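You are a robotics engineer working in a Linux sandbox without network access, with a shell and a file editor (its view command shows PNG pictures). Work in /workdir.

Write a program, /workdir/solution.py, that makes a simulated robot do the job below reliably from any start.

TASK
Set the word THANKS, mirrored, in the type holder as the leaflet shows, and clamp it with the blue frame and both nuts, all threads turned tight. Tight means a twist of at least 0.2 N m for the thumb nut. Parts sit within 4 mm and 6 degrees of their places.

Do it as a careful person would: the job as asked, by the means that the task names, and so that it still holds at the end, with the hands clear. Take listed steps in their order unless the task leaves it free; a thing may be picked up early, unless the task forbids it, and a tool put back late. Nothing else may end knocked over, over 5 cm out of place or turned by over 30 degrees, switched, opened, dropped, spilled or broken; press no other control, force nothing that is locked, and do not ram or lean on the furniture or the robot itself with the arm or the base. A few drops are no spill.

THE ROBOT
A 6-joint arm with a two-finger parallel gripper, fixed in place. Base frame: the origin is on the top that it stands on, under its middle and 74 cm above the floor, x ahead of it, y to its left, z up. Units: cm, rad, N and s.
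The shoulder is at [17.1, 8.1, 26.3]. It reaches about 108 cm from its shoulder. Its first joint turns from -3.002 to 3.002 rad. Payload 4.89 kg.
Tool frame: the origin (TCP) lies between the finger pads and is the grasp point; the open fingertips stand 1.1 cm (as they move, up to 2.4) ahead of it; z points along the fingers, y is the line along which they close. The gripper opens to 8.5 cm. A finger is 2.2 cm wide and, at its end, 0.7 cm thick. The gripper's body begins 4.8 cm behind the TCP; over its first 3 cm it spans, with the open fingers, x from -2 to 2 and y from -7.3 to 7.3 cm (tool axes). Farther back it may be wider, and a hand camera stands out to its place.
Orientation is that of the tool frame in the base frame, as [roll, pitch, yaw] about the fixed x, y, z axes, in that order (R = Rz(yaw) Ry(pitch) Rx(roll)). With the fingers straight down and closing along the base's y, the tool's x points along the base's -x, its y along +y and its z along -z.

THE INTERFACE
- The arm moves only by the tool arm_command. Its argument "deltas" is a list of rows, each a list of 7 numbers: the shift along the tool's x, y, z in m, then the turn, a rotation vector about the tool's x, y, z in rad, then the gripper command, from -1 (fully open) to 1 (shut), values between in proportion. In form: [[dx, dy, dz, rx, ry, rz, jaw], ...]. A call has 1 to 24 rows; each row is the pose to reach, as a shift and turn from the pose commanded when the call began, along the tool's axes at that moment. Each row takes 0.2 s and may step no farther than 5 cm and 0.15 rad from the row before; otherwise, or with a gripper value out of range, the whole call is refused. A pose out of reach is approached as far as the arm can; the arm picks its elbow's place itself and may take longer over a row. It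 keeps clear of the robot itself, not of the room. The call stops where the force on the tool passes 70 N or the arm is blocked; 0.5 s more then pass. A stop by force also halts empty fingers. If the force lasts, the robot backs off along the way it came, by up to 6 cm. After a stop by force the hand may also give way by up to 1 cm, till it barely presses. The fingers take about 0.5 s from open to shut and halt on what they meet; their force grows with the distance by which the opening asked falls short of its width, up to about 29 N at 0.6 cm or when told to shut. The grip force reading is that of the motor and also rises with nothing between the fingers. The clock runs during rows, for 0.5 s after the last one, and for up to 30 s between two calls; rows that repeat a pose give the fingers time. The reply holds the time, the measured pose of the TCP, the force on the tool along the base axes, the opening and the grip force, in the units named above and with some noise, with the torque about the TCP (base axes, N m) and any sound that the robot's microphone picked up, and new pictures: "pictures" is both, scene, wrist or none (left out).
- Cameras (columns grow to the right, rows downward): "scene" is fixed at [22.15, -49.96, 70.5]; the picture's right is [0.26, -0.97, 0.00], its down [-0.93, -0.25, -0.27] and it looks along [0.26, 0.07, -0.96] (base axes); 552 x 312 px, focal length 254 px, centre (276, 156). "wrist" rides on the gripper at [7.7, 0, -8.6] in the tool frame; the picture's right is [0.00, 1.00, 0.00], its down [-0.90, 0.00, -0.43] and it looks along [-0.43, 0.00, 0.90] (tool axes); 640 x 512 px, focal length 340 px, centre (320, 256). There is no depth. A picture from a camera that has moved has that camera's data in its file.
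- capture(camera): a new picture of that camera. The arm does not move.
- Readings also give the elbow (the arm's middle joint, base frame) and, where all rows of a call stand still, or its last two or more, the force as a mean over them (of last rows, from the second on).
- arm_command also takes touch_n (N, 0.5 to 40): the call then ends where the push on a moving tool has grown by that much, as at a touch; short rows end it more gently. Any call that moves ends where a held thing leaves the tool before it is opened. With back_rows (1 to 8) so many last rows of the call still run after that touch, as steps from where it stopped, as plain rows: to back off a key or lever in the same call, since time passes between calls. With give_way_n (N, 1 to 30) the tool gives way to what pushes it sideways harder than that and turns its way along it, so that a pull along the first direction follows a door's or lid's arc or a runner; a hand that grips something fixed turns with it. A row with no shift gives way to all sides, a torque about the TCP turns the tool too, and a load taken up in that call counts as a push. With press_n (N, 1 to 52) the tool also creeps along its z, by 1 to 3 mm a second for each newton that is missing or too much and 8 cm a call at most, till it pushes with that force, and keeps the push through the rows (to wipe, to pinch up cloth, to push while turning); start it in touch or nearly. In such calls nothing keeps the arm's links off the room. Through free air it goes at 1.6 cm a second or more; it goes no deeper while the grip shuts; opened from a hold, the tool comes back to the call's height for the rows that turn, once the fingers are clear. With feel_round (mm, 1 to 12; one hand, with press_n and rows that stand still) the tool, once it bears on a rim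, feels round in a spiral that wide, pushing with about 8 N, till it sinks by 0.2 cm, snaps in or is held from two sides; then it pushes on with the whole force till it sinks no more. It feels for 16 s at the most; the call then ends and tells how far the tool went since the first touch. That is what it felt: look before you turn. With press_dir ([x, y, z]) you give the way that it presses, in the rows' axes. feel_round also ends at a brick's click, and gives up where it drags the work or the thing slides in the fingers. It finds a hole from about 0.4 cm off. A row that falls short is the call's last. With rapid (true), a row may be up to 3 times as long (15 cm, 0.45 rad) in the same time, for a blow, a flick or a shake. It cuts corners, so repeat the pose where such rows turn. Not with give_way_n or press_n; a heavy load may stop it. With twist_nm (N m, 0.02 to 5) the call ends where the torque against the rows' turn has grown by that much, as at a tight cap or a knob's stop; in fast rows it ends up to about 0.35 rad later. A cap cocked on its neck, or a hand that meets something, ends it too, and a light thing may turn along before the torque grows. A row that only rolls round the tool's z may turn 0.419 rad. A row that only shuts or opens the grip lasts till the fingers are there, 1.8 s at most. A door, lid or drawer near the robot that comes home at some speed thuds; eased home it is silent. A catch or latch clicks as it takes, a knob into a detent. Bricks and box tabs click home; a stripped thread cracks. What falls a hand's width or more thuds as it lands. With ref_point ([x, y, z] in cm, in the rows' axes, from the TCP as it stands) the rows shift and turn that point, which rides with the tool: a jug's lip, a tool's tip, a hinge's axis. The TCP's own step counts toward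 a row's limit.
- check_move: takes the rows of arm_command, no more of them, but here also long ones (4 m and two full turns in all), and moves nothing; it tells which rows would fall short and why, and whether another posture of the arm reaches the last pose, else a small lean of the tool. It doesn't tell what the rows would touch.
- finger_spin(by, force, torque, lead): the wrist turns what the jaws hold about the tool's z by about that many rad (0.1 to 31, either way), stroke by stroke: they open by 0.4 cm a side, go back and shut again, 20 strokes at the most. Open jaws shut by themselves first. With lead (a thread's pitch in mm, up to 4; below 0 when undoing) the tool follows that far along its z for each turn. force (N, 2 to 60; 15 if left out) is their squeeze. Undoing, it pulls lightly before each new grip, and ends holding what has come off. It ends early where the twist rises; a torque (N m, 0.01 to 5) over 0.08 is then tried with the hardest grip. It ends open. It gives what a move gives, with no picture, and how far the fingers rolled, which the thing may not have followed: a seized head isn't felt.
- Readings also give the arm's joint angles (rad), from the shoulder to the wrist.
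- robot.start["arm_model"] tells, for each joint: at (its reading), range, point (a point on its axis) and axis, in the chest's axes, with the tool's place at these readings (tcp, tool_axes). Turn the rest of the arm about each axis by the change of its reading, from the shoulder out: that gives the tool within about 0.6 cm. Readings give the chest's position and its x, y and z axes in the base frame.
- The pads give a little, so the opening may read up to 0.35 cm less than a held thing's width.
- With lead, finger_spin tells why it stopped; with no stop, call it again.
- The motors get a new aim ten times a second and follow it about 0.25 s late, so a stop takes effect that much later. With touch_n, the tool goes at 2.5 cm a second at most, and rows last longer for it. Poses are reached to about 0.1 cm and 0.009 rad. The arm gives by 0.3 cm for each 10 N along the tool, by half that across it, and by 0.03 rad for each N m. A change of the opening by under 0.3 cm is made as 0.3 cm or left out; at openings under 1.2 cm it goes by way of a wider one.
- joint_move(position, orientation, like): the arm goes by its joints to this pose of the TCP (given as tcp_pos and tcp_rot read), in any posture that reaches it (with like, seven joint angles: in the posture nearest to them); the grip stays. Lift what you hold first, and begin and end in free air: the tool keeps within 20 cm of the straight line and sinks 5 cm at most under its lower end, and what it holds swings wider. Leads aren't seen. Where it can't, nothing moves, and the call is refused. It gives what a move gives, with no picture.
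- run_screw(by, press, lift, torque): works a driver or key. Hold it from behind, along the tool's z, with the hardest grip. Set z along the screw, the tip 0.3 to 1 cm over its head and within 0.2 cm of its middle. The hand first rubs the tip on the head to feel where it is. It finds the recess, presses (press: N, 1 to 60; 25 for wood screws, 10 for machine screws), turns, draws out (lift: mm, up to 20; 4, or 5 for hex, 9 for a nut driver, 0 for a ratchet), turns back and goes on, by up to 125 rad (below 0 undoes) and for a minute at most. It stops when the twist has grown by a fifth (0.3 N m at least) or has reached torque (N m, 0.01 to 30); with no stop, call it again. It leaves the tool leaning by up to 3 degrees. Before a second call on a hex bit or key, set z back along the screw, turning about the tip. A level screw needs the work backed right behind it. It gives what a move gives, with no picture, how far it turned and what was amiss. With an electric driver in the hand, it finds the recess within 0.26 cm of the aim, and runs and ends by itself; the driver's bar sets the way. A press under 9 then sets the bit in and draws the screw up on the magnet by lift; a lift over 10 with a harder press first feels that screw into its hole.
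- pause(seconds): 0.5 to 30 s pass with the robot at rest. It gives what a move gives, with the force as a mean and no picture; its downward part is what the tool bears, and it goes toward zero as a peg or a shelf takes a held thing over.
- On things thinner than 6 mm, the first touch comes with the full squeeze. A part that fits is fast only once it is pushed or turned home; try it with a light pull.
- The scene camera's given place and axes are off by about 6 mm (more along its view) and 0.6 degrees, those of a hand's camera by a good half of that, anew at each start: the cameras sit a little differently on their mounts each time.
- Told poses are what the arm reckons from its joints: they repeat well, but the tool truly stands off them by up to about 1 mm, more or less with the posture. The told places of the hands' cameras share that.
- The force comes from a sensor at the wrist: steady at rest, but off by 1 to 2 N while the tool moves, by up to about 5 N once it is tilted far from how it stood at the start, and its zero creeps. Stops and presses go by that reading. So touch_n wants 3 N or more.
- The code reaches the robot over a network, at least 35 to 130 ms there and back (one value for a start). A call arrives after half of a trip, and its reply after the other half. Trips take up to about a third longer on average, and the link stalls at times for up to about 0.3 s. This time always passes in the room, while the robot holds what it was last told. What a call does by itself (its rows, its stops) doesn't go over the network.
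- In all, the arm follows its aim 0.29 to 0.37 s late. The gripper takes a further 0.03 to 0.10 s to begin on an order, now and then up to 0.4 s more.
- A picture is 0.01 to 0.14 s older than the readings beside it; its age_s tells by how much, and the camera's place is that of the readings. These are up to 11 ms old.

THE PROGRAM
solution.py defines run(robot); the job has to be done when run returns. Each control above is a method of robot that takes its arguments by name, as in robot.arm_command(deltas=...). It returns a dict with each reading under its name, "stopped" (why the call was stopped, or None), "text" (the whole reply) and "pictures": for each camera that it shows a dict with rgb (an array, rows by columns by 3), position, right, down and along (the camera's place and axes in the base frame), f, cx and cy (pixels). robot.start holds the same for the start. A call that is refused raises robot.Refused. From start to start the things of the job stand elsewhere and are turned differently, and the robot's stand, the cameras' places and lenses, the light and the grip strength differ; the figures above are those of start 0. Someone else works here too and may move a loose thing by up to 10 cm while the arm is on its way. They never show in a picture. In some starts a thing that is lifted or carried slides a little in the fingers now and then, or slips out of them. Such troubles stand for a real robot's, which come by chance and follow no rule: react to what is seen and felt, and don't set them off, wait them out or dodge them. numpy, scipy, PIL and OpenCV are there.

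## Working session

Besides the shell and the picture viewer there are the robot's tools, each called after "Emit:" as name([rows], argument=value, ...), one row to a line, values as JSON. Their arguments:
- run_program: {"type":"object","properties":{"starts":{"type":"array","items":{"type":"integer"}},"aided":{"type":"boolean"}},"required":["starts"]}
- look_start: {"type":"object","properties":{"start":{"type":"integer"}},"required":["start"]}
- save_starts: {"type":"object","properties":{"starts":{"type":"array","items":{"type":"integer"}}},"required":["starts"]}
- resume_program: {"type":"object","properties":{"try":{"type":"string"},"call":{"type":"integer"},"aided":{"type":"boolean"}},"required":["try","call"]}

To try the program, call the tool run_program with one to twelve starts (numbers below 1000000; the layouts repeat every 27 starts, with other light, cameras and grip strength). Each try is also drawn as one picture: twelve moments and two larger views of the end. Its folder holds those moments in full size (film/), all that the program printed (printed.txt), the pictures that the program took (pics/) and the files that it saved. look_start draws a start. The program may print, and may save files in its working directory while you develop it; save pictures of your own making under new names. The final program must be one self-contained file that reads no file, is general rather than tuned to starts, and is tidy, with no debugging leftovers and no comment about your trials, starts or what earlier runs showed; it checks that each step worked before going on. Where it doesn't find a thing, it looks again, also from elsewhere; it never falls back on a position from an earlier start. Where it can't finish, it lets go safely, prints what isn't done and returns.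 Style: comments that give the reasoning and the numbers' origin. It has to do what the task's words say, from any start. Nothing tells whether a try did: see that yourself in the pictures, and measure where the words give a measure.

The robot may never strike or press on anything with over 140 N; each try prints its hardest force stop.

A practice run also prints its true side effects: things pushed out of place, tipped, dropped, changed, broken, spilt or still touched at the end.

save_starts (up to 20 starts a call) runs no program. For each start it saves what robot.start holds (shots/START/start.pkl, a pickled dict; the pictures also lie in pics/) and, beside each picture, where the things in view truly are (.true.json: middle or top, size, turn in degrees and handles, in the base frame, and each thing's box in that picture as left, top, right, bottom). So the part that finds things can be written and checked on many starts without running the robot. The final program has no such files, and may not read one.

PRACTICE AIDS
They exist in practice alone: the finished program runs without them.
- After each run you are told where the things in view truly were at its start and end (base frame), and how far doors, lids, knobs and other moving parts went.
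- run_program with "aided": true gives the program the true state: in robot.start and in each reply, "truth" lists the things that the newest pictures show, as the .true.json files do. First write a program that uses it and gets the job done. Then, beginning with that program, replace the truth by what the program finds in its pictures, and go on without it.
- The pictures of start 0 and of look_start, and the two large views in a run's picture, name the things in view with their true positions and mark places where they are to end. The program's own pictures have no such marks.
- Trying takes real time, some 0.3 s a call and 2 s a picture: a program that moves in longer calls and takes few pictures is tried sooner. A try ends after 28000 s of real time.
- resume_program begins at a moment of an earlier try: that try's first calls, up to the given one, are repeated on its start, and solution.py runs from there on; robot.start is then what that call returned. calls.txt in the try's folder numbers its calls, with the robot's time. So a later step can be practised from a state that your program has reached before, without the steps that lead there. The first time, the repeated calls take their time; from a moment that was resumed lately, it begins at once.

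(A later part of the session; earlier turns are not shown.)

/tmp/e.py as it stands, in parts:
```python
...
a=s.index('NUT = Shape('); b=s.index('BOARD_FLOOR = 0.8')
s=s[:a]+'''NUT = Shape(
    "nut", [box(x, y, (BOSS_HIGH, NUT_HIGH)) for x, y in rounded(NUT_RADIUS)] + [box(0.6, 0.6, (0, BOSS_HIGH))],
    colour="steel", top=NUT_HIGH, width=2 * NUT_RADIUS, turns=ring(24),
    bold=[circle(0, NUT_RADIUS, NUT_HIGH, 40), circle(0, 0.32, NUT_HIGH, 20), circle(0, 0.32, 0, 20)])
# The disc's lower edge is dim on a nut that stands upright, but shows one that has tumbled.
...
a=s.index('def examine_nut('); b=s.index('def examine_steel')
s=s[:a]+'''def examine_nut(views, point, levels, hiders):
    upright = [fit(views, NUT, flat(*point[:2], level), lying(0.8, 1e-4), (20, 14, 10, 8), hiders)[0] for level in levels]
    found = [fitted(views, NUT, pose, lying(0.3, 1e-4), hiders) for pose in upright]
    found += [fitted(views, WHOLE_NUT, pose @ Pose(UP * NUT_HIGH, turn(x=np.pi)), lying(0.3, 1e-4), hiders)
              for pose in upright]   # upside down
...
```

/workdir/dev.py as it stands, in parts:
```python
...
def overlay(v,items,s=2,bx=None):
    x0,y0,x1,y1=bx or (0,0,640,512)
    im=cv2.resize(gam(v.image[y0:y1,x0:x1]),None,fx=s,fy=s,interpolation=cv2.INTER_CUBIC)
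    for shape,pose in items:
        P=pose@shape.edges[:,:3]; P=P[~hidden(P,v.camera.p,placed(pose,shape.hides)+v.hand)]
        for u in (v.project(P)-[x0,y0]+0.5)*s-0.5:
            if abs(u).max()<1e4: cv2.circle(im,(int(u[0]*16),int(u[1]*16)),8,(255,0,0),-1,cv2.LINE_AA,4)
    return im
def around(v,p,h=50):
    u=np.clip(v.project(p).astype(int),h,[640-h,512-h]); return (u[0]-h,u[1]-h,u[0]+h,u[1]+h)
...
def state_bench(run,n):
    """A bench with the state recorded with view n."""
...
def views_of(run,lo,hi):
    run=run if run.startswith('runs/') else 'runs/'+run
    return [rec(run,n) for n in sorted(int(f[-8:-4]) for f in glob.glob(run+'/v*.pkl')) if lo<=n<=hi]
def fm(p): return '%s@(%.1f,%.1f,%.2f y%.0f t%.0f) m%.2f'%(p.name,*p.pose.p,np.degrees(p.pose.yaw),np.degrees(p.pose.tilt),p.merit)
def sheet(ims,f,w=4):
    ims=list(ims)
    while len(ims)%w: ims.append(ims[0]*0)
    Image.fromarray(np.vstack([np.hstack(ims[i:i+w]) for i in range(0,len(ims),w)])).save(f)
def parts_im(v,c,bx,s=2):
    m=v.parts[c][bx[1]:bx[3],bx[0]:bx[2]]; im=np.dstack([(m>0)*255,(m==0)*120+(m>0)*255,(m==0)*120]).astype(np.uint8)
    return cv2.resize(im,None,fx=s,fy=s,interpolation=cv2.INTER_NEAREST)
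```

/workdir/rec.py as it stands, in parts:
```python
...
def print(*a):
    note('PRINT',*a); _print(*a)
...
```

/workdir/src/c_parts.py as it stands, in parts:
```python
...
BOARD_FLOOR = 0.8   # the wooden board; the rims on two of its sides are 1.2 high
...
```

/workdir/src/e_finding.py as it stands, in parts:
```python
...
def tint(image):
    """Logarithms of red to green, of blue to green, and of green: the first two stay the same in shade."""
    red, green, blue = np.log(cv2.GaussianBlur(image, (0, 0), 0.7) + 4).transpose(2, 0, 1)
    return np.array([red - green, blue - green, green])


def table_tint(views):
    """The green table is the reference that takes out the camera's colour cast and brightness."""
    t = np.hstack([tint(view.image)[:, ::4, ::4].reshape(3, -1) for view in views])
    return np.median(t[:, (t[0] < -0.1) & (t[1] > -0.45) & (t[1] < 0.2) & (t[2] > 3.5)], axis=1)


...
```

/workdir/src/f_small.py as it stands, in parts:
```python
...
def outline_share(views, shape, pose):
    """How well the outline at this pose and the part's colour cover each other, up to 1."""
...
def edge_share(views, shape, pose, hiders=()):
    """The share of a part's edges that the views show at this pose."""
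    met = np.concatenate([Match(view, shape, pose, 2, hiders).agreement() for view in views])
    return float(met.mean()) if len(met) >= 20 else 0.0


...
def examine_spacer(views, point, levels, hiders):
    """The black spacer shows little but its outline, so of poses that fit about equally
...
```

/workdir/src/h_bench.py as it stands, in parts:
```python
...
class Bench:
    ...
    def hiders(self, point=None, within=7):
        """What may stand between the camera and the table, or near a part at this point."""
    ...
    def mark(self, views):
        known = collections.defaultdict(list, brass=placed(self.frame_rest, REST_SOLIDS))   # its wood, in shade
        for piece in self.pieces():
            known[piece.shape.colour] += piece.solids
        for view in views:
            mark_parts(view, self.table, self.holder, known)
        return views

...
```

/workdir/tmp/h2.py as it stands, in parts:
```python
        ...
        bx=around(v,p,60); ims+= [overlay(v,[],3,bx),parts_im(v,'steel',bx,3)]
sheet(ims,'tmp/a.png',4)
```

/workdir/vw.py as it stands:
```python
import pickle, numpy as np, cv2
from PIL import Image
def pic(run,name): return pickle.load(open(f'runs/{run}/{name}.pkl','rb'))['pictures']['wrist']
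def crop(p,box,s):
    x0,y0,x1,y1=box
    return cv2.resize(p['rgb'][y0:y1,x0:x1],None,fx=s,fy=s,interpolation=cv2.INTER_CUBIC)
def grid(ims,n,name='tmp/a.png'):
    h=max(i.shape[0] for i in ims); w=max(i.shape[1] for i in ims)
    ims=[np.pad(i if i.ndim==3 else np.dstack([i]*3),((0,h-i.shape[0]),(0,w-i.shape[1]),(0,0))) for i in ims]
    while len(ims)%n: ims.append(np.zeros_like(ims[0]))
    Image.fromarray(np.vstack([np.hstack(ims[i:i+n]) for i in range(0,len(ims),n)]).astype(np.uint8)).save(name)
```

```bash
cd /workdir && cat src/i_job.py
```

```text
# ---------------------------------------------------------------- handling parts

HOVER = 4.3   # a carried part's underside on arriving: above the studs and the set letters


class Hand(Bench):
    """Taking parts up, seeing how they sit in the fingers, and putting them down."""
    midway = 0.0   # the tool's y at which the camera finds the middle between the pads
    expected = None

    def pick(self, piece, plan):
        shape, arm = piece.shape, self.arm
        arm.set_opening(plan.opening)
        self.go(above(plan.pose @ plan.grip.pose, LIFT))
        # A last look: it sharpens the aim, and the piece may have been moved meanwhile.
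        views, hiders = [self.look()], self.hiders(piece.centre)
        pose, bold = fit(views, shape, plan.pose, lying(0.3, 0.08), (8, 6, 4, 3, 2), hiders)
        note("hover", piece.name, round(bold, 2), round(edge_share(views, shape, pose, hiders), 2), plan.pose.step_to(pose))  #D
        if max(bold, edge_share(views, shape, pose, hiders)) < 0.5:
            self.miss(piece, "is no longer where it was seen")
        tool = pose @ plan.grip.pose
        self.move(above(tool, 2.5), 2.0)
        touched = self.move(tool, 0.6, touch_n=7)
        if not touched:
            arm.settle(tool)
            arm.set_opening(0)
        note("gripped", touched, arm.opening, plan.grip.width)  #D
        if touched or abs(arm.opening - plan.grip.width) > 0.3:
            arm.set_opening(plan.opening)
            self.move(above(tool, LIFT), 1.5)
            self.miss(piece, "could not be gripped")
        self.loose.remove(piece)
        self.held, self.grip = Piece(shape, (arm.tool.inv() @ pose).shifted([0, self.midway, 0])), plan.grip
        # Where its middle should be in the tool's frame, and within how much: parts slide downward, if at all.
        self.expected = self.held.centre, np.array([0.06, 1.0, 0.12])
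        self.move(above(tool, LIFT), 1.2)

    def aim(self, pose):
        """The tool's pose that brings the held part to this one."""
        return pose @ self.held.pose.inv()

    def let_go(self, lift=LIFT):
        """Open a little and draw back.  Returns the piece where it was left."""
        piece, self.held = self.held.carried_by(self.arm.tool), None
        self.arm.set_opening(self.arm.opening + 1.1)
        self.move(above(self.arm.tool, lift), 1.2)
        return piece

    def put_down(self, stop):
        self.go(above(self.aim(stop), LIFT))
        if not self.move(above(self.aim(stop), 0.5), 0.5, touch_n=4):
            self.move(self.aim(stop).shifted(-0.5 * UP), 0.12, touch_n=4)
        note("put down", stop.step_to(self.arm.tool @ self.held.pose))  #D
        piece = Piece(self.held.shape, stop, 1.0)
        if stop.tilt < 0.1:   # a fresh look tells which letter it is, or whether a nut is the right way up
            self.spots.append(Spot(2.0, piece.shape.colour, piece.centre))
        else:
            self.loose.append(piece)
        self.let_go()

    def put_aside(self):
        """Put the held piece down on a free place."""
        shape, over, down = self.held.shape, self.travel_room(), Room(self.solids(), -0.5)
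        # Straight up first: the piece may be in the holder, and deeper than it seems.
        self.move(self.arm.tool.shifted(UP * max(HOVER + 2.5 - (self.arm.tool @ self.held.centre)[2], 0)), 0.8)
        rest = min(resting_poses(shape), key=lambda rest: slant(self.aim(rest)))

        def cost(stop):   # the nearest of the places that leave the hand room
            tool, opening = self.aim(stop), self.arm.opening
            lack = max(0.3 - over.clearance(above(tool, LIFT), opening), -down.clearance(tool, opening), 0)
            return 200 * lack + norm(self.arm.tool.step_to(tool) * [1, 1, 1, 3, 3, 3])

        self.put_down(min((place @ rest for place in self.free_places(shape)), key=cost))

    def push_free(self, piece):
        """Shove a piece out of a corner, or off what it leans on."""
        stroke = plan_push(piece, self.solids(piece), self.table)
        note("push", piece, *[self.holder.inv() @ q for q in stroke or ()])  #D
        if stroke:
            self.arm.set_opening(0)
            self.go(above(stroke[0], LIFT))
            if not self.move(stroke[0], 0.6, touch_n=5):
                self.move(stroke[1], 0.3, touch_n=6)
            self.move(above(self.arm.tool, LIFT), 1.2)

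    def fetch(self, shape, seat):
        """Take a part in a grip by which it can be set at `seat`, in the holder's frame.
        One that lies badly, or at the edge of reach, is first put down in a better place."""
        for _ in range(7):
            piece = self.locate(shape)
            self.examine_round(piece)
            piece, plan = self.known(shape) or piece, None
            for margin in (WIDE_BERTH, 0.5):
                over_seat = Room(self.tall(margin))
                setting = [grip for grip in setting_grips(piece.shape) if all(
                    over_seat.clearance(above(self.holder @ seat @ grip.pose, d), grip.width) > 0.3 for d in (0, 4))]
                room = Room(self.solids(piece, margin))
                plan = plan or plan_grip(piece, setting, room, self.free_places(shape), self.crowding)
            if not plan:
                self.push_free(piece)
                self.miss(piece, "lay where the fingers could not grip it")
            note("plan", piece, "slant", round(np.degrees(slant(plan.pose @ plan.grip.pose))), plan.grip.width, plan.opening, plan.stop)  #D
            self.pick(piece, plan)
            if plan.stop:
                self.put_down(plan.stop)
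            elif piece.shape is shape:
                return
            else:
                self.put_aside()
        raise Mishap(f"the {shape.name} did not come to stand well")

    def see_held(self, view):
        """Measure the held part.  Flat pads leave it free only to slide and to pitch between them."""
        shape, tool = self.held.shape, view.tool
        spread, hiders = np.array([0.3, 0.1, 0.15, 0.02, 0.1, 0.02]), self.set_solids()
        if shape is FRAME:   # the holder's edges lie close behind its own
            view = view.in_blue()

        def tried(step):
            about = tool @ Pose(self.held.centre)
            guess = about.nudged(step) @ about.inv() @ tool @ self.held.pose
            return Piece(shape, *fit([view], shape, guess, spread, (6, 4, 3, 2), hiders, tool.R))

        seen = tried(np.zeros(6))
        if seen.merit < 0.7:
            slides = itertools.product((-0.6, -0.3, 0, 0.3, 0.6), [0], (0, 0.4, 0.8), [0], (-0.2, 0, 0.2), [0])
            seen = best_of([seen] + [tried(np.array(step)) for step in slides])
        taken = tool @ self.grip.pose.inv()
        slid = taken.step_to(seen.pose)
        note("held", shape.name, round(seen.merit, 2), slid)  #D
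        if seen.merit < 0.45 or norm(slid[:3]) > 0.8 or norm(slid[3:]) > deg(7):
            raise Mishap(f"the {shape.name} has shifted in the fingers")
        if shape is not FRAME and norm(slid[3:]) < deg(2.5):   # on a small part, this much is noise
            seen = Piece(shape, *fit([view], shape, Pose(seen.pose.p, taken.R), spread * [1, 1, 1, 1e-3, 1e-3, 1e-3],
                                     (4, 3, 2), hiders, tool.R))
        self.held = seen.carried_by(tool.inv())
        if shape is not FRAME:
            # One picture tells a small part's distance only within 0.25; what is expected settles the rest.
            (centre, doubt), ray = self.expected, (self.held.centre - self.mount.p) / norm(self.held.centre - self.mount.p)
            along = (centre - self.held.centre) @ (ray / doubt ** 2) / (ray @ (ray / doubt ** 2) + 0.25 ** -2)
            self.held = self.held.carried_by(Pose(along * ray))
            note("  in hand", self.held.centre - centre, round(along, 2))  #D
        self.midway += 0.25 * (self.held.centre[1] - self.midway)
        if isinstance(shape, Sort) and (seen.pose.inv() @ tool @ [0, 0, 1.5])[0] - 1.1 < -shape.half:
            raise Mishap(f"the fingers stand out beside the {shape.name}")

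    def check_spacer(self, near):
        """Of the black spacer in the fingers, the camera sees two sharp edges, and only
        against the bare table: the near one of its foot and the far one of its top.  They
        tell whether it sits as it was taken."""
        room = self.travel_room()

        def bare(tool):   # the strip of the table that is seen behind the spacer
            behind = min(self.table_room[self.map.cell(tool @ [x, 0, 7.5])] for x in (-2, -4, -6, -8))
            return min(behind, 2) + min(room.clearance(tool, self.arm.opening), 0.5) - 0.02 * norm(tool.p - near.p)

        self.go(max((near.shifted([x, y, 0]) for x in range(-12, 13, 3) for y in range(-12, 13, 3)), key=bare))
        view = self.look()
        piece = self.held.carried_by(view.tool)
        side = np.sign((piece.pose.inv() @ view.camera.p)[0]) * (piece.shape.half - 0.04)   # less the bevel
        misses = []
        for x, z in ((side, 0.04), (-side, piece.shape.top - 0.04)):
            edge = np.array([[x, y, z, 0, 1, 0] for y in np.linspace(-0.7, 0.7, 9)])
            match = Match(view, Shape("edge", [], bold=[edge]), piece.pose, 8)
            misses.append(np.median(match.miss) if match.weight.sum() > 4 else 99)
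        note("spacer", np.array(misses))  #D
        # A pixel is 0.04 cm; a pixel more between the edges is 2 degrees of pitch.
        if max(np.abs(misses)) > 3 or abs(misses[0] - misses[1]) > 2:
            raise Mishap("the spacer has shifted in the fingers")

    def see_holder(self, view, more=()):
        """Measure the holder in the same picture; it is loose and may have been shifted."""
        hiders = self.set_solids() + list(more)
        if self.held:
            hiders += self.held.carried_by(view.tool).solids
        shape = HOLDER if len(self.set) < len(ROW) else FILLED if len(self.set) == len(ROW) else FRAMED
        pose, met = fit([view], shape, self.holder, lying(0.3, 0.02), (8, 6, 4, 3, 2), hiders)
        note("holder", round(met, 2), self.holder.step_to(pose)[[0, 1, 5]] * [1, 1, 57.3])  #D
        self.holder_sure = met > 0.45
        if not self.holder_sure:
            raise Mishap("the holder is no longer where it was seen")
        self.holder = pose


# ---------------------------------------------------------------- the job

PITCH = 1.0    # mm, the studs' M6 thread
SNUG = 0.08    # N m, the most that finger_spin gives with its light grip
TIGHT = 0.22   # the 0.2 N m asked for, and the reading's noise
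AMPLE = 0.28   # not much beyond this, the pads slip on the nut


class Job(Hand):
    """The steps of the leaflet."""

    def at(self, x, z, y=0.0):
        """The tool's pose that brings the held part to this place in the holder's frame."""
        return self.aim(self.holder @ Pose([x, y, z]))

    def where(self):
        """The held part's place in the holder's frame."""
        return (self.holder.inv() @ self.arm.tool @ self.held.pose).p

    def line_up(self, x, z, see_part=True):
        """Bring the held part over its place, by pictures that show it together with the holder."""
        for _ in range(4):
            if self.move(self.at(x, z), 0.6, touch_n=5):
                self.move(self.at(x, HOVER), 1.0)
                raise Mishap(f"the {self.held.name} met something above its place")
            view = self.look()
            if see_part:
                self.see_held(view)
            self.see_holder(view)
            if norm(self.where() - [x, 0, z]) < 0.2:
                break
        self.arm.settle(self.at(x, z))

    def lower(self, x, y, seat, rim):
        """Go down till the part bears on something, and tell whether that is its seat.  If
        it stands on the rim instead, that shows how deep it sits in the fingers."""
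        self.move(self.at(x, seat - 0.4, y), 0.1, touch_n=4)
        note("lowered", self.where() - [x, y, seat], self.arm.reply["force"])  #D
        height = self.where()[2]
        if height < seat + 0.43:   # a part that has slid in the fingers bears early; the rim is 0.6 higher at least
            return True
        if abs(height - rim) < 0.4:
            self.held = self.held.carried_by(Pose([0, 0, height - rim - 0.05]))   # it eases off by 0.05
            self.expected = self.held.centre, np.array([0.3, 1.0, 0.04])
        self.move(self.at(x, rim + 0.4, y), 0.4)
        return False

    def close_up(self, x, z):
        """Slide the held part towards the S till the row is tight, which it should be at x."""
        for push in (3, 5):
            self.move(self.at(x - 0.3, z), 0.05, touch_n=push)
            note("closed up", self.where() - [x, 0, z], self.arm.reply["force"])  #D
            if self.where()[0] < x + 0.12:
                break

    def leave(self, place):
        """Let the held part go and see that it has stayed at its place."""
        piece = self.let_go(3.5)
        view = self.look()
        self.see_holder(view, piece.solids)
        pose, met = fit([view], piece.shape, self.holder @ place, lying(0.2, 0.02), (6, 4, 3, 2), self.set_solids())
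        off = (self.holder @ place).step_to(pose)
        note("left", piece.name, round(met, 2), off)  #D
        if met < 0.4 or norm(off[:2]) > 0.4:
            self.spots.append(Spot(1.0, piece.shape.colour, piece.centre))
            self.miss(piece, "does not sit in its place")
        self.set.append(Piece(piece.shape, self.holder.inv() @ pose))

    def set_sort(self, sort):
        """The pocket is 0.2 longer than the row.  Each letter goes down beside its place and
        is slid up to the others, so that all of this play is left for the spacer."""
        x = ROW_X[sort.name]
        self.fetch(sort, Pose([x, 0, POCKET_FLOOR]))
        is_letter = bool(sort.face)
        if not is_letter:
            self.check_spacer(self.at(x, HOVER))
        self.go(self.at(x + 0.5, HOVER))
        self.line_up(x + 0.5, HOVER, is_letter)
        for y in (0, 0.05, -0.05, 0.1, -0.1):   # the pocket is 0.1 wider than the foot
            self.line_up(x + 0.4, PLATE_TOP + 0.3, is_letter)
            down_at = x + 0.4
            if not is_letter:   # feel for the T, and go down along its flank
                self.close_up(x, PLATE_TOP + 0.2)
                down_at = self.where()[0] + 0.05
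            self.arm.settle(self.at(down_at, PLATE_TOP + 0.2, y))
            if self.lower(down_at, y, POCKET_FLOOR, PLATE_TOP):
                if is_letter:
                    self.close_up(x, self.where()[2] + 0.04)
                return self.leave(Pose([self.where()[0], 0, POCKET_FLOOR]))
        self.move(self.at(x + 0.4, HOVER), 1.0)
        raise Mishap(f"the {sort.name} did not go into the pocket")

    def set_frame(self):
        """The window has 0.06 of play round the letters; if it catches, try a little aside."""
        self.fetch(FRAME, Pose([0, 0, FRAME_SEAT]))
        self.go(self.at(0, HOVER + 0.3))
        self.line_up(0, HOVER + 0.3)
        for x, y in ((0, 0), (0, 0.06), (0, -0.06), (0.07, 0), (-0.07, 0)):
            self.line_up(0, 3.65)
            self.arm.settle(self.at(x, 3.65, y))
            if self.lower(x, y, FRAME_SEAT, STUD_TOP):
                return self.leave(Pose([0, 0, FRAME_SEAT]))
        self.move(self.at(0, HOVER + 0.3), 1.0)
        raise Mishap("the frame did not go over the letters")

    def run_down(self, gap):
        """Spin the nut between the fingers till it meets the frame, about `gap` below it."""
        self.held, lowest = None, self.arm.tool.p[2] - gap - 0.15
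        for _ in range(4):
            self.arm.spin(31.0, SNUG, PITCH)
            note("spin", self.arm.tool.p, self.arm.reply["text"][-90:].replace("\n", "; "))  #D
            if self.arm.reply["stopped"] or self.arm.tool.p[2] < lowest:
                break

    def twist(self):
        """Turn the nut between the fingers with the full grip, and tell the highest twist that it
        stood.  Slipping pads hold best in brisk strokes and as they pass a flat of its rim; the
        flats are 0.52 rad apart, so strokes of 0.41 rad end at all points of one in turn."""
        arm, twists = self.arm, []
        arm.wait()
        zero = arm.reply["moment"][2]
        arm.set_opening(0)
        while len(twists) < 6 and max(twists, default=0) < AMPLE:
            arm.send([arm.tool.nudged([0, 0, 0, 0, 0, 0.41])])
            twists.append(arm.reply["moment"][2] - zero)
        note("twist", np.array(twists + [0] * (len(twists) == 6)), arm.reply["gripper_force"])  #D
        arm.set_opening(NUT.width + 1.3)
        return max(twists)

    def set_nut(self, x):
        self.fetch(NUT, Pose([x, 0, NUT_SEAT]))
        self.go(self.at(x, HOVER))
        self.line_up(x, HOVER)
        self.line_up(x, STUD_TOP + 0.3)
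        touched, first = self.move(self.at(x, NUT_START - 0.4), 0.1, touch_n=4), self.where()[2]
        if touched and first > NUT_START + 0.2:   # the stud's point leads the nut only from 0.1 off
            self.arm.wait(6, press_n=8, feel_round=3)
        note("lowered", round(first - NUT_START, 2), self.where() - [x, 0, NUT_START], self.arm.reply["force"])  #D
        if not touched or self.where()[2] > max(NUT_START + 0.35, first - 0.4):
            raise Mishap("the nut did not go on its stud")
        self.set.append(Piece(NUT, Pose([x, 0, NUT_SEAT])))
        self.run_down(NUT_START - NUT_SEAT)
        self.move(above(self.arm.tool, 4.0), 1.2)

    def tighten(self, x):
        """See whether a nut is down on the frame, turn it on, and tell whether it is tight."""
        room, place = self.travel_room(), self.holder @ Pose([x, 0, NUT_SEAT])
        grips = [grip for grip in setting_grips(NUT) if room.clearance(above(place @ grip.pose, 4), 4) > 0.5]
        if not grips:
            raise Trouble("the fingers cannot get at a nut")
        self.arm.set_opening(NUT.width + 1.3)
        self.go(above(place @ grips[0].pose, 4))
        view = self.look()
        self.see_holder(view)
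        place = self.holder @ Pose([x, 0, NUT_SEAT])
        pose, met = fit([view], NUT, place, [0.05, 0.05, 0.4, 1e-4, 1e-4, 1e-4], (10, 8, 6, 4, 3, 2))
        note("nut", round(met, 2), place.step_to(pose))  #D
        if met < 0.5:
            raise Mishap("a nut is not seen on its stud")
        # The last joint starts far enough back for all strokes.
        tool = tool_from_wrist(pose @ grips[0].pose.p, [0, 0, -1.2])
        self.go(above(tool, 4))
        if self.move(tool, 0.6, touch_n=7):
            self.move(above(tool, 4), 1.2)
            raise Mishap("the fingers met something beside a nut")
        self.arm.settle(tool)
        gap = pose.p[2] - NUT_SEAT
        tight = gap < 0.25 and self.twist() > TIGHT
        if not tight:
            self.run_down(gap)
        self.move(above(self.arm.tool, 4.0), 1.2)
        return tight

    def tighten_both(self):
        slack = STUDS
        for _ in range(4):
            slack = [(name, x) for name, x in slack if not self.tighten(x)]
        if slack:
            raise Trouble(f"the nut by the {slack[0][0]} was not felt to be tight")

    def attempt(self, step, *arguments):
        """Do a step; after a mishap, put things in order and begin it anew."""
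        for _ in range(10):
            try:
                if self.held:
                    self.put_aside()
                if self.holder and not self.holder_sure:
                    self.survey_again()
                return step(*arguments)
            except Mishap as mishap:
                print(f"Trying again: {mishap}.")
                last = mishap
        raise Trouble(last)

    def withdraw(self):
        """Leave nothing in the fingers, and take the hand up and away."""
        def lower_on_the_spot():
            self.move(self.arm.tool.at_height(0), 0.3, touch_n=4)

        for way in (self.put_aside, self.put_aside, lower_on_the_spot, self.let_go):
            with contextlib.suppress(Trouble):
                if self.held:
                    way()
        if self.holder:
            self.look_at(self.holder.p, 1, 20)


def run(robot):
    job = Job(robot)
    steps = [("finding the parts", job.take_stock)]
    steps += [(f"setting the {name}", job.set_sort, SORTS[name]) for name in ROW]
    steps += [("laying the frame on", job.set_frame)]
    steps += [(f"screwing on the nut by the {name}", job.set_nut, x) for name, x in STUDS]
    steps += [("tightening the nuts", job.tighten_both)]
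    try:
        while steps:
            note("STEP", steps[0][0], job.arm.reply["t"])  #D
            job.attempt(*steps[0][1:])
            steps.pop(0)
        print("THANKS is set and clamped, and both nuts are tight.")
    except (Trouble, robot.Refused) as trouble:
        print(f"Stopped, because {trouble}.  Not done: {', '.join(step[0] for step in steps)}.")
    try:
        job.withdraw()
    except (Trouble, robot.Refused) as trouble:
        print(f"The hand could not be taken away, because {trouble}.")
```

```bash
cd /workdir && cat src/e_finding.py && cat runs/031_start125/notes.txt | cut -c1-200 | tail -80
```

```text
# ---------------------------------------------------------------- finding the large things

def tint(image):
    """Logarithms of red to green, of blue to green, and of green: the first two stay the same in shade."""
    red, green, blue = np.log(cv2.GaussianBlur(image, (0, 0), 0.7) + 4).transpose(2, 0, 1)
    return np.array([red - green, blue - green, green])


def table_tint(views):
    """The green table is the reference that takes out the camera's colour cast and brightness."""
    t = np.hstack([tint(view.image)[:, ::4, ::4].reshape(3, -1) for view in views])
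    return np.median(t[:, (t[0] < -0.1) & (t[1] > -0.45) & (t[1] < 0.2) & (t[2] > 3.5)], axis=1)


def colours(image, table):
    """Masks of the materials.  The limits lie midway between the tints measured on them."""
    red, blue, light = tint(image) - table[:, None, None]
    brass = (blue < -0.75) & (red - 0.4 * blue < 1.9) & (light > -1.1)
    brass = cv2.morphologyEx(brass.astype(np.uint8), cv2.MORPH_CLOSE, np.ones((3, 3), np.uint8)) > 0
    return dict(green=(red > -0.45) & (red < 0.14) & (abs(blue) < 0.2) & (light > -0.9),
                wood=(red > 0.3) & (red < 0.75) & (blue < -0.07) & (blue > -0.62) & (light > -0.25),
                grey=(red > 0.15) & (red < 0.6) & (blue > -0.07) & (blue < 0.55) & (light > -1.5),
                blue=(blue > 0.55) & (red < 0.15) & (light > -2.2),
                brown=(red > 0.58) & (blue < 0.05) & (light < 0.2),
                dark=light < -0.85, brass=brass)


class TopView:
    """The views laid together on a level, as seen from straight above."""
    CELL = 0.4

    def __init__(self, views, hiders=(), x=(-28, 66), y=(-112, 22)):
        self.views, self.hiders = views, list(hiders)
        self.places = np.dstack(np.meshgrid(np.arange(*x, self.CELL), np.arange(*y, self.CELL)))

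    def share(self, colour, z, of_parts=False):
        """For each cell: the share of the views that show this colour there, or a new part
        of it.  A view counts the more, the more steeply it looks down on the cell."""
        total = found = np.zeros(self.places.shape[:2])
        points = np.dstack([self.places, total + z])
        for view in self.views:
            pixels, ray = view.project(points), view.camera.p - points
            seen = view.in_picture(pixels) & (ray @ view.camera.R[:, 2] < 0)
            seen &= view.sample(pixels, view.blocked.astype(np.uint8), cv2.INTER_NEAREST) == 0
            seen[seen] = ~hidden(points[seen], view.camera.p, self.hiders)
            weight = seen * (ray[..., 2] / np.linalg.norm(ray, axis=2)) ** 4
            mask = (view.parts if of_parts else view.colours)[colour] > 0
            total, found = total + weight, found + weight * view.sample(pixels, mask.astype(np.float32))
        return (found / np.maximum(total, 0.02)).astype(np.float32)

    def cell(self, point):
        """The row and column of the cell under a point."""
        index = np.round((point[:2] - self.places[0, 0]) / self.CELL).astype(int)[::-1]
        return tuple(np.clip(index, 0, np.subtract(self.places.shape[:2], 1)))

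    def depth_in(self, mask):
        """For each cell: how far it is from the nearest cell outside the mask."""
        return cv2.distanceTransform(mask.astype(np.uint8), cv2.DIST_L2, 5) * self.CELL

    def patch(self, reach):
        steps = np.arange(-np.ceil(reach / self.CELL), np.ceil(reach / self.CELL) + 1) * self.CELL
        return np.dstack(np.meshgrid(steps, steps))

    def covered(self, solids, margin=0.0):
        """The cells under these boxes."""
        points = np.dstack([self.places, np.zeros(self.places.shape[:2])])
        mask = np.zeros(points.shape[:2], bool)
        for pose, solid in solids:
            mask |= distance_to((pose.inv() @ points)[..., :2], solid[:, :2]) < margin
        return mask

    def search(self, zones, within, level=0.0):
        """How well a pattern is met at best, from 0 to 1, and at what pose on the level.  A
        zone is a colour, a height, and the rectangles (x range, y range) that show it."""
        boxes = [[box(x, y, 0)[:, :2] for x, y in areas] for _, _, areas in zones]
        patch = self.patch(max(np.linalg.norm(abs(b).max(0)) for group in boxes for b in group))
        layers = [self.share(colour, level + z) for colour, z, _ in zones]
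        best = (0.0, Pose())
        for yaw in ring(120):
            local, score = patch @ turn(z=yaw)[:2, :2], 0
            for layer, group in zip(layers, boxes):
                kernel = np.any([distance_to(local, b) <= 0 for b in group], axis=0).astype(np.float32)
                score = score + cv2.filter2D(layer, -1, kernel / kernel.sum(), borderType=cv2.BORDER_CONSTANT)
            cell = np.unravel_index((score * within).argmax(), score.shape)
            if score[cell] / len(zones) > best[0]:
                best = (float(score[cell]) / len(zones), flat(*self.places[cell], level, yaw))
        return best

    def table(self):
        """The table's lowest and highest x and y.  It is square to the robot, and takes in
        all large green stretches."""
        green = cv2.morphologyEx((self.share("green", 0) > 0.6).astype(np.uint8), cv2.MORPH_OPEN, np.ones((5, 5)))
        _, labels, stats, _ = cv2.connectedComponentsWithStats(green)
        large = np.flatnonzero(stats[1:, cv2.CC_STAT_AREA] * self.CELL ** 2 > 150) + 1
        places = self.places[np.isin(labels, large)]
        return np.array([places.min(0), places.max(0)])

    def inside(self, area):
        """For each cell: how far inside this rectangle it lies."""
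        return -distance_to(self.places, area)

    def spots(self, colour, floor, raised):
        """Blobs of a small part's size, as (rank, point); on the `raised` cells they may lie on
        top of others.  Those with known floor all round them rank first; true parts reach 0.3 to 1."""
        distance, heights = np.linalg.norm(self.patch(3.4), axis=2), np.array([1.4, 2.8, 4.3])
        core, rim = distance < 1.0, (distance > 2.3) & (distance < 3.4)
        scores = np.array([cv2.GaussianBlur(cv2.filter2D(
            self.share(colour, z, True), -1, core / core.sum() - rim / rim.sum()), (0, 0), 1.0) for z in heights])
        scores[-1] *= raised
        score, points = scores.max(0), np.dstack([self.places, heights[scores.argmax(0)]])
        peaks = (score == cv2.dilate(score, np.ones((9, 9), np.uint8))) & (score > 0.1)
        rank = score * (0.2 + cv2.filter2D(floor, -1, rim / rim.sum()) ** 2)
        return [(float(r), point) for r, point in zip(rank[peaks], points[peaks])]


def border(x, y, near, far):
    """The strips round a rectangle, from near to far outside it."""
    return ([(x, (s * (y + near), s * (y + far))) for s in (1, -1)]
            + [((s * (x + near), s * (x + far)), y) for s in (1, -1)])


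# What the large things look like from above; the steel may be anything from black to white.
HOLDER_LOOKS = [("grey", 0.9, [(12.2, 2.7)]), ("brown", 1.3, [(0.8, (8, 13))]),
                ("green", 0.9, border(12.5, 3.0, 0.5, 1.5))]
FRAME_LOOKS = [("blue", 0.4, [((s * 6.9, s * 11.6), 1.8) for s in (1, -1)]),
               ("blue", 0.4, border(6.5, 1.16, 0.1, 0.7))]
BOARD_LOOKS = [("wood", 0.9, border(9.2, 8.2, 0.0, 1.2)), ("green", 0.9, border(10.5, 9.5, 0.2, 1.4))]
LEAFLET_LOOKS = [("grey", 0, [(20.5, (0.3, 2.5))]), ("green", 0, [(21, (-2.0, -0.3))]),
                 ("green", 0, [((s * 21.5, s * 23.5), (-1.0, 0.6)) for s in (1, -1)])]


246 left A 0.84 [-0.00 0.01 0.00 -0.00 0.00 0.43]
246 STEP setting the H 463.7
251 examined brass 0.75 H@(43.0,-78.8,-0.00 y33 t0) m0.76
263 examined steel 0.72 spacer@(48.6,-75.9,1.83 y68 t72) m0.39
275 examined steel 0.57 nut@(42.3,-76.1,2.71 y-15 t94) m0.23
286 examined steel 0.33 spacer@(44.6,-79.2,2.57 y-15 t43) m0.27
297 examined steel 0.32 spacer@(48.3,-80.1,2.16 y-25 t129) m0.40
297 plan H@(43.0,-78.8,-0.00 y33 t0) m0.76 slant 0 2.2 3.9000000000000004 None
301 hover H 0.83 0.74 [0.02 0.00 -0.00 -0.00 0.00 0.45]
308 gripped False 2.2 2.2
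313 held H 0.73 [0.01 -0.02 -0.04 0.24 -0.57 -0.10]
313   in hand [-0.00 0.06 -0.01] 0.04
313 holder 0.79 [-0.02 0.00 0.02]
319 held H 0.82 [0.02 -0.00 -0.04 0.40 -0.62 -0.11]
319   in hand [0.00 0.05 -0.01] 0.06
319 holder 0.84 [-0.00 0.03 0.09]
329 lowered [-0.01 -0.04 0.00] [1.2, 0.5, 0.3]
331 closed up [0.03 0.01 -0.02] [0.5, 0.0, -1.0]
334 holder 0.8 [0.02 0.01 -0.06]
334 left H 0.82 [0.00 0.02 -0.00 0.00 0.00 0.26]
334 STEP setting the T 683.3
339 examined brass 0.72 T@(34.1,-67.1,-0.00 y151 t0) m0.80
339 plan T@(34.1,-67.1,-0.00 y151 t0) m0.80 slant 0 2.2 3.9000000000000004 None
342 hover T 0.77 0.71 [-0.00 -0.01 -0.00 0.00 0.00 0.75]
349 gripped False 2.2 2.2
354 held T 0.84 [0.16 -0.04 0.03 -0.25 0.19 0.30]
354   in hand [0.07 -0.00 0.15] 0.19
354 PRINT Trying again: the fingers stand out beside the T.
359 put down [0.03 -0.06 0.63 0.03 -0.29 -0.10]
366 examined brass 2.0 T@(22.4,-61.6,-0.00 y-135 t0) m0.80
366 plan T@(22.4,-61.6,-0.00 y-135 t0) m0.80 slant 0 2.2 3.9000000000000004 None
369 hover T 0.9 0.76 [0.02 -0.02 -0.00 -0.00 0.00 0.22]
376 gripped False 2.2 2.2
381 held T 0.82 [0.00 -0.05 0.05 -0.40 0.06 -0.47]
381   in hand [0.01 0.04 0.01] 0.07
381 holder 0.76 [-0.03 -0.03 0.02]
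387 held T 0.75 [-0.04 -0.05 -0.03 -0.56 -0.14 -0.52]
387   in hand [0.01 0.04 0.02] -0.0
387 holder 0.82 [0.01 0.02 -0.12]
397 lowered [-0.01 -0.03 0.02] [1.2, -0.3, 0.1]
399 closed up [0.05 0.02 -0.03] [1.0, -0.7, -0.7]
402 holder 0.84 [0.01 -0.01 0.09]
402 left T 0.83 [-0.01 0.02 0.00 0.00 0.00 0.07]
402 STEP setting the spacer 810.6
409 examined steel 1.02 nut@(30.4,-51.0,-0.00 y-48 t0) m0.79
424 examined steel 0.97 spacer@(-24.4,-71.6,1.50 y179 t97) m0.48
439 examined steel 0.94 nut@(19.2,-19.3,-0.00 y5 t0) m0.68
453 examined steel 0.92 nut@(-19.6,-73.3,0.17 y-180 t12) m0.13
464 examined steel 0.91 spacer@(2.6,-86.4,-0.00 y137 t0) m0.60
477 examined steel 0.68 nut@(-19.4,-68.6,1.34 y90 t90) m0.12
490 examined steel 0.63 nut@(-22.6,-66.9,1.83 y-38 t156) m0.16
500 examined steel 0.5 nut@(2.2,-76.6,1.34 y-95 t98) m0.18
512 examined steel 0.36 nut@(11.9,-48.1,3.25 y-30 t17) m0.35
524 examined steel 0.35 nut@(22.6,-6.3,1.35 y-113 t178) m0.29
540 examined steel 0.31 nut@(5.8,-66.4,1.35 y-89 t88) m0.25
554 find leaflet 0.96 0.54 (3.9,-46.7,0.00 y100 t0)
554 find board 0.94 0.73 (25.4,-80.4,-0.00 y0 t0)
554 find holder 0.84 0.66 (12.8,-53.4,0.00 y-88 t0)
564 examined steel 0.75 spacer@(2.6,-86.3,-0.00 y137 t0) m0.60
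577 examined steel 0.34 nut@(13.4,-60.1,1.94 y-84 t74) m0.59
592 examined steel 0.34 nut@(21.3,-25.1,1.98 y-106 t102) m0.35
602 examined steel 0.28 nut@(21.9,-4.8,1.44 y123 t83) m0.22
614 examined steel 0.28 nut@(18.9,-31.4,1.56 y73 t107) m0.31
620 examined steel 0.19 nut@(40.3,-30.8,2.37 y-105 t98) m0.41
626 examined steel 0.1 nut@(23.4,4.4,1.58 y-120 t110) m0.31
632 examined steel 0.09 spacer@(29.8,8.0,2.18 y94 t104) m0.41
647 find leaflet 0.97 0.42 (3.9,-46.0,0.00 y100 t0)
647 find board 0.96 0.92 (25.4,-80.4,-0.00 y0 t0)
647 find holder 0.85 0.66 (12.8,-53.4,0.00 y-88 t0)
659 examined steel 0.78 spacer@(2.6,-86.3,-0.00 y136 t0) m0.58
669 examined steel 0.49 nut@(13.1,-58.7,0.90 y92 t75) m0.52
681 examined steel 0.34 nut@(22.6,-6.3,1.30 y-27 t180) m0.32
689 examined steel 0.18 nut@(20.0,-30.3,1.83 y-110 t116) m0.46
695 examined steel 0.18 nut@(40.1,-30.7,1.06 y73 t72) m0.39
703 examined steel 0.16 nut@(21.3,-27.2,1.30 y-113 t180) m0.40
715 examined steel 0.14 nut@(20.5,12.7,1.53 y5 t114) m0.49
724 examined steel 0.13 nut@(34.8,-88.3,2.43 y-1 t96) m0.19
730 examined steel 0.13 nut@(38.6,-36.8,2.33 y73 t108) m0.44
740 examined steel 0.09 nut@(27.2,7.4,1.30 y-1 t180) m0.52
740 PRINT Stopped, because the spacer was not found.  Not done: setting the spacer, laying the frame on, screwing on the nut by the S, screwing on the nut by the spacer, tightening the nuts.
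```

```bash
cd /workdir && cat > tmp/h3.py <<'EOF'
import sys; sys.path.insert(0,'/workdir')
from dev import *
run='031_start125'
b=state_bench(run,464)
V=views_of(run,454,464); print(len(V))
b.mark(V)
p=np.array([2.6,-86.3,1.1]); hid=b.hiders(p,8.5)
pc=examine_spacer(V,p,[0,BOARD_FLOOR],hid); print(fm(pc))
ims=[]
for v in V:
    print(round(edge_share([v],pc.shape,pc.pose,hid),2), round(outline_share([v],pc.shape,pc.pose),2))
    bx=around(v,p,60); ims+= [overlay(v,[],3,bx),overlay(v,[(pc.shape,pc.pose)],3,bx),parts_im(v,'steel',bx,3)]
sheet(ims,'tmp/a.png',6)
v=V[0]; t=tint(v.image)-b.table_tint[:,None,None]
print(b.table_tint)
EOF
python3 tmp/h3.py
```

```text
5
spacer@(2.6,-86.4,-0.00 y137 t0) m0.61
0.52 0.85
0.35 0.65
0.55 0.67
0.49 0.66
0.59 0.73
[-0.26653314 -0.0723114   4.7470217 ]
```

View /workdir/tmp/a.png

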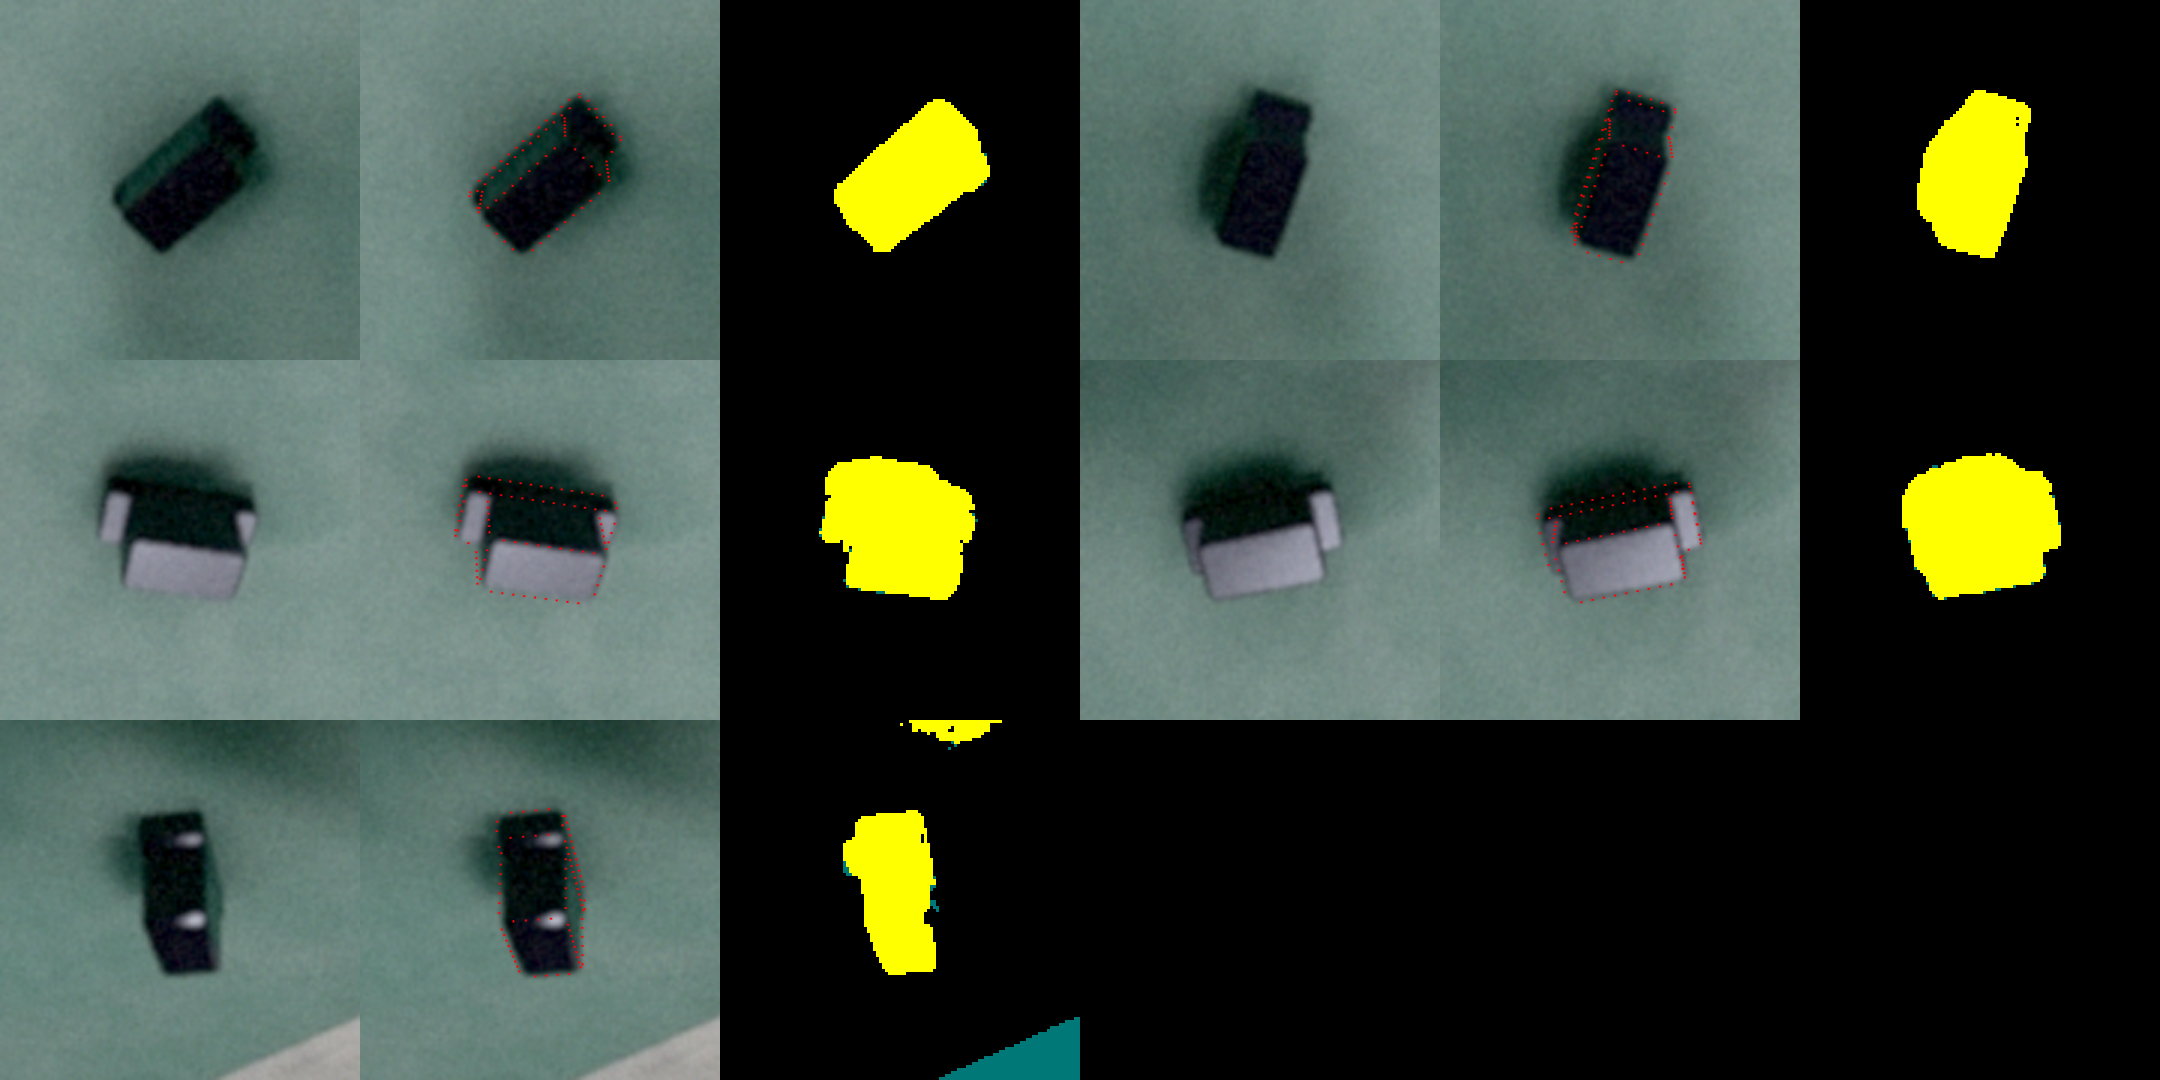

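```bash
cd /workdir && grep -h "examined steel" runs/0{2[4-9],3[01]}_*/notes.txt | awk '{print $NF, $0}' | sort | awk '{m=substr($1,2)+0; if (m>=0.48 && m<0.74) print}' | cut -d' ' -f1,5- | head -120; grep -h "examined steel" runs/0{2[4-9],3[01]}_*/notes.txt | wc -l
```

```text
m0.48 0.97 spacer@(-24.4,-71.6,1.50 y179 t97) m0.48
m0.48 0.87 nut@(22.5,-34.4,1.69 y24 t176) m0.48
m0.48 0.47 nut@(33.5,-48.2,1.43 y-89 t88) m0.48
m0.49 0.25 spacer@(26.4,-56.6,2.85 y-166 t164) m0.49
m0.49 0.29 spacer@(25.2,11.1,1.12 y6 t44) m0.49
m0.49 0.14 nut@(20.5,12.7,1.53 y5 t114) m0.49
m0.50 0.58 nut@(20.6,-61.3,1.43 y-60 t102) m0.50
m0.50 0.87 nut@(45.7,-56.7,2.70 y168 t180) m0.50
m0.50 0.3 spacer@(25.2,11.7,1.09 y5 t39) m0.50
m0.50 0.17 nut@(33.5,-46.9,1.88 y-88 t90) m0.50
m0.51 0.28 nut@(30.9,7.0,1.30 y76 t180) m0.51
m0.51 0.28 nut@(32.6,2.3,1.30 y-44 t180) m0.51
m0.52 0.34 nut@(33.0,-53.1,0.74 y-96 t72) m0.52
m0.52 0.28 nut@(13.6,-50.7,2.70 y-9 t180) m0.52
m0.52 0.49 nut@(13.1,-58.7,0.90 y92 t75) m0.52
m0.52 0.09 nut@(27.2,7.4,1.30 y-1 t180) m0.52
m0.53 0.27 nut@(27.8,6.8,1.30 y67 t180) m0.53
m0.53 0.28 nut@(33.9,1.9,1.36 y-0 t174) m0.53
m0.53 0.44 nut@(27.8,-55.9,1.59 y-93 t83) m0.53
m0.53 0.83 nut@(45.7,-56.6,2.70 y163 t180) m0.53
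m0.53 0.9 nut@(33.8,-43.8,2.02 y94 t16) m0.53
m0.53 0.35 nut@(39.7,7.0,1.30 y-90 t180) m0.53
m0.53 0.29 nut@(33.7,3.4,1.95 y-86 t119) m0.53
m0.54 0.27 nut@(25.5,-48.1,2.70 y-3 t180) m0.54
m0.54 0.75 nut@(39.3,-67.5,2.70 y-45 t180) m0.54
m0.55 0.32 nut@(35.6,-49.9,2.28 y-96 t88) m0.55
m0.55 0.25 nut@(26.7,-55.4,2.70 y-142 t180) m0.55
m0.55 0.26 nut@(33.8,2.0,1.38 y97 t172) m0.55
m0.56 0.27 nut@(28.8,-48.8,2.89 y-6 t109) m0.56
m0.57 0.29 nut@(19.4,-58.3,2.77 y30 t107) m0.57
m0.57 0.47 nut@(26.7,-48.6,1.92 y-75 t65) m0.57
m0.57 0.34 nut@(20.7,-61.1,2.32 y119 t83) m0.57
m0.58 0.27 spacer@(33.6,1.6,0.75 y-99 t94) m0.58
m0.58 0.76 nut@(46.7,-50.3,2.05 y-76 t21) m0.58
m0.58 0.3 nut@(30.0,-57.4,2.55 y103 t90) m0.58
m0.58 0.34 spacer@(30.5,6.7,0.78 y-84 t94) m0.58
m0.58 0.31 spacer@(30.2,6.6,0.72 y-90 t94) m0.58
m0.58 0.78 spacer@(2.6,-86.3,-0.00 y136 t0) m0.58
m0.59 0.52 nut@(29.5,-95.7,1.32 y90 t97) m0.59
m0.59 0.89 nut@(31.8,-51.9,2.72 y-95 t108) m0.59
m0.59 0.32 nut@(31.6,-50.0,1.11 y85 t35) m0.59
m0.59 0.34 nut@(13.4,-60.1,1.94 y-84 t74) m0.59
m0.60 0.3 nut@(43.1,-57.0,2.18 y179 t84) m0.60
m0.60 0.91 spacer@(2.6,-86.4,-0.00 y137 t0) m0.60
m0.60 0.75 spacer@(2.6,-86.3,-0.00 y137 t0) m0.60
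m0.61 0.87 nut@(30.1,-49.8,2.64 y-6 t147) m0.61
m0.61 0.43 nut@(29.5,-54.9,0.00 y-103 t0) m0.61
m0.61 0.33 nut@(31.0,-49.8,2.11 y-6 t86) m0.61
m0.63 0.34 nut@(34.4,-51.5,1.95 y-130 t0) m0.63
m0.63 0.91 nut@(34.0,-44.6,3.89 y106 t151) m0.63
m0.64 0.91 spacer@(51.1,-77.9,-0.00 y113 t0) m0.64
m0.64 0.58 spacer@(40.3,-57.8,-0.00 y60 t0) m0.64
m0.65 1.03 spacer@(44.8,-56.8,2.05 y153 t91) m0.65
m0.67 0.95 spacer@(37.4,-65.3,-0.00 y123 t0) m0.67
m0.68 0.86 spacer@(51.1,-77.9,-0.00 y115 t0) m0.68
m0.68 0.94 nut@(19.2,-19.3,-0.00 y5 t0) m0.68
m0.68 2.0 spacer@(25.2,-58.9,-0.00 y-1 t0) m0.68
m0.69 0.79 spacer@(15.1,-76.3,0.00 y112 t0) m0.69
m0.70 0.67 spacer@(29.6,-81.3,0.80 y151 t0) m0.70
m0.70 2.0 spacer@(42.8,-43.2,0.00 y134 t0) m0.70
m0.70 0.87 spacer@(29.6,-81.3,0.80 y151 t0) m0.70
m0.70 2.0 spacer@(25.2,-62.1,-0.00 y-90 t0) m0.70
m0.70 0.78 spacer@(41.7,-54.5,1.40 y177 t0) m0.70
m0.71 0.96 nut@(34.0,-44.7,3.86 y106 t138) m0.71
m0.71 0.88 spacer@(21.8,-73.6,-0.00 y-178 t0) m0.71
m0.71 0.47 nut@(37.9,-54.7,1.96 y178 t67) m0.71
m0.71 0.86 spacer@(33.5,-46.4,-0.00 y90 t0) m0.71
m0.71 2.0 spacer@(19.5,-50.0,-0.00 y0 t0) m0.71
m0.71 0.98 spacer@(38.4,-67.8,2.06 y-111 t92) m0.71
m0.71 0.95 spacer@(28.2,-48.5,1.40 y-4 t0) m0.71
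m0.71 0.74 spacer@(24.9,-81.4,0.80 y7 t0) m0.71
m0.72 0.88 spacer@(36.4,-63.9,0.00 y-44 t0) m0.72
m0.72 0.8 spacer@(12.9,-72.2,0.00 y169 t0) m0.72
m0.72 0.78 spacer@(46.4,-60.7,0.00 y169 t0) m0.72
m0.72 0.94 spacer@(17.0,-69.3,0.00 y39 t0) m0.72
m0.72 0.86 spacer@(15.1,-66.8,-0.00 y70 t0) m0.72
m0.72 0.81 spacer@(38.6,-85.5,0.80 y151 t0) m0.72
m0.72 1.02 nut@(36.8,-45.0,-0.00 y-26 t0) m0.72
m0.72 0.8 spacer@(41.4,-83.6,0.80 y53 t0) m0.72
m0.72 0.84 spacer@(27.6,-49.2,2.08 y95 t180) m0.72
m0.72 0.8 spacer@(19.8,-44.7,1.67 y89 t110) m0.72
m0.72 0.98 spacer@(18.3,-93.0,-0.00 y116 t0) m0.72
m0.73 0.76 spacer@(39.8,-61.8,-0.00 y88 t0) m0.73
m0.73 0.95 spacer@(51.1,-77.9,-0.00 y113 t0) m0.73
m0.73 0.52 spacer@(27.3,-97.7,0.80 y13 t0) m0.73
m0.73 0.92 spacer@(36.7,-65.1,0.00 y166 t0) m0.73
m0.73 0.77 spacer@(46.5,-60.7,0.00 y169 t0) m0.73
m0.73 0.8 spacer@(41.3,-83.6,0.80 y53 t0) m0.73
m0.73 0.8 spacer@(34.9,-97.7,-0.00 y35 t0) m0.73
m0.73 0.94 spacer@(3.1,-80.8,0.00 y169 t0) m0.73
m0.73 0.93 spacer@(46.4,-60.7,0.00 y167 t0) m0.73
m0.73 0.97 spacer@(29.6,-81.3,0.80 y152 t0) m0.73
m0.73 0.87 spacer@(36.4,-63.9,-0.00 y136 t0) m0.73
425
```

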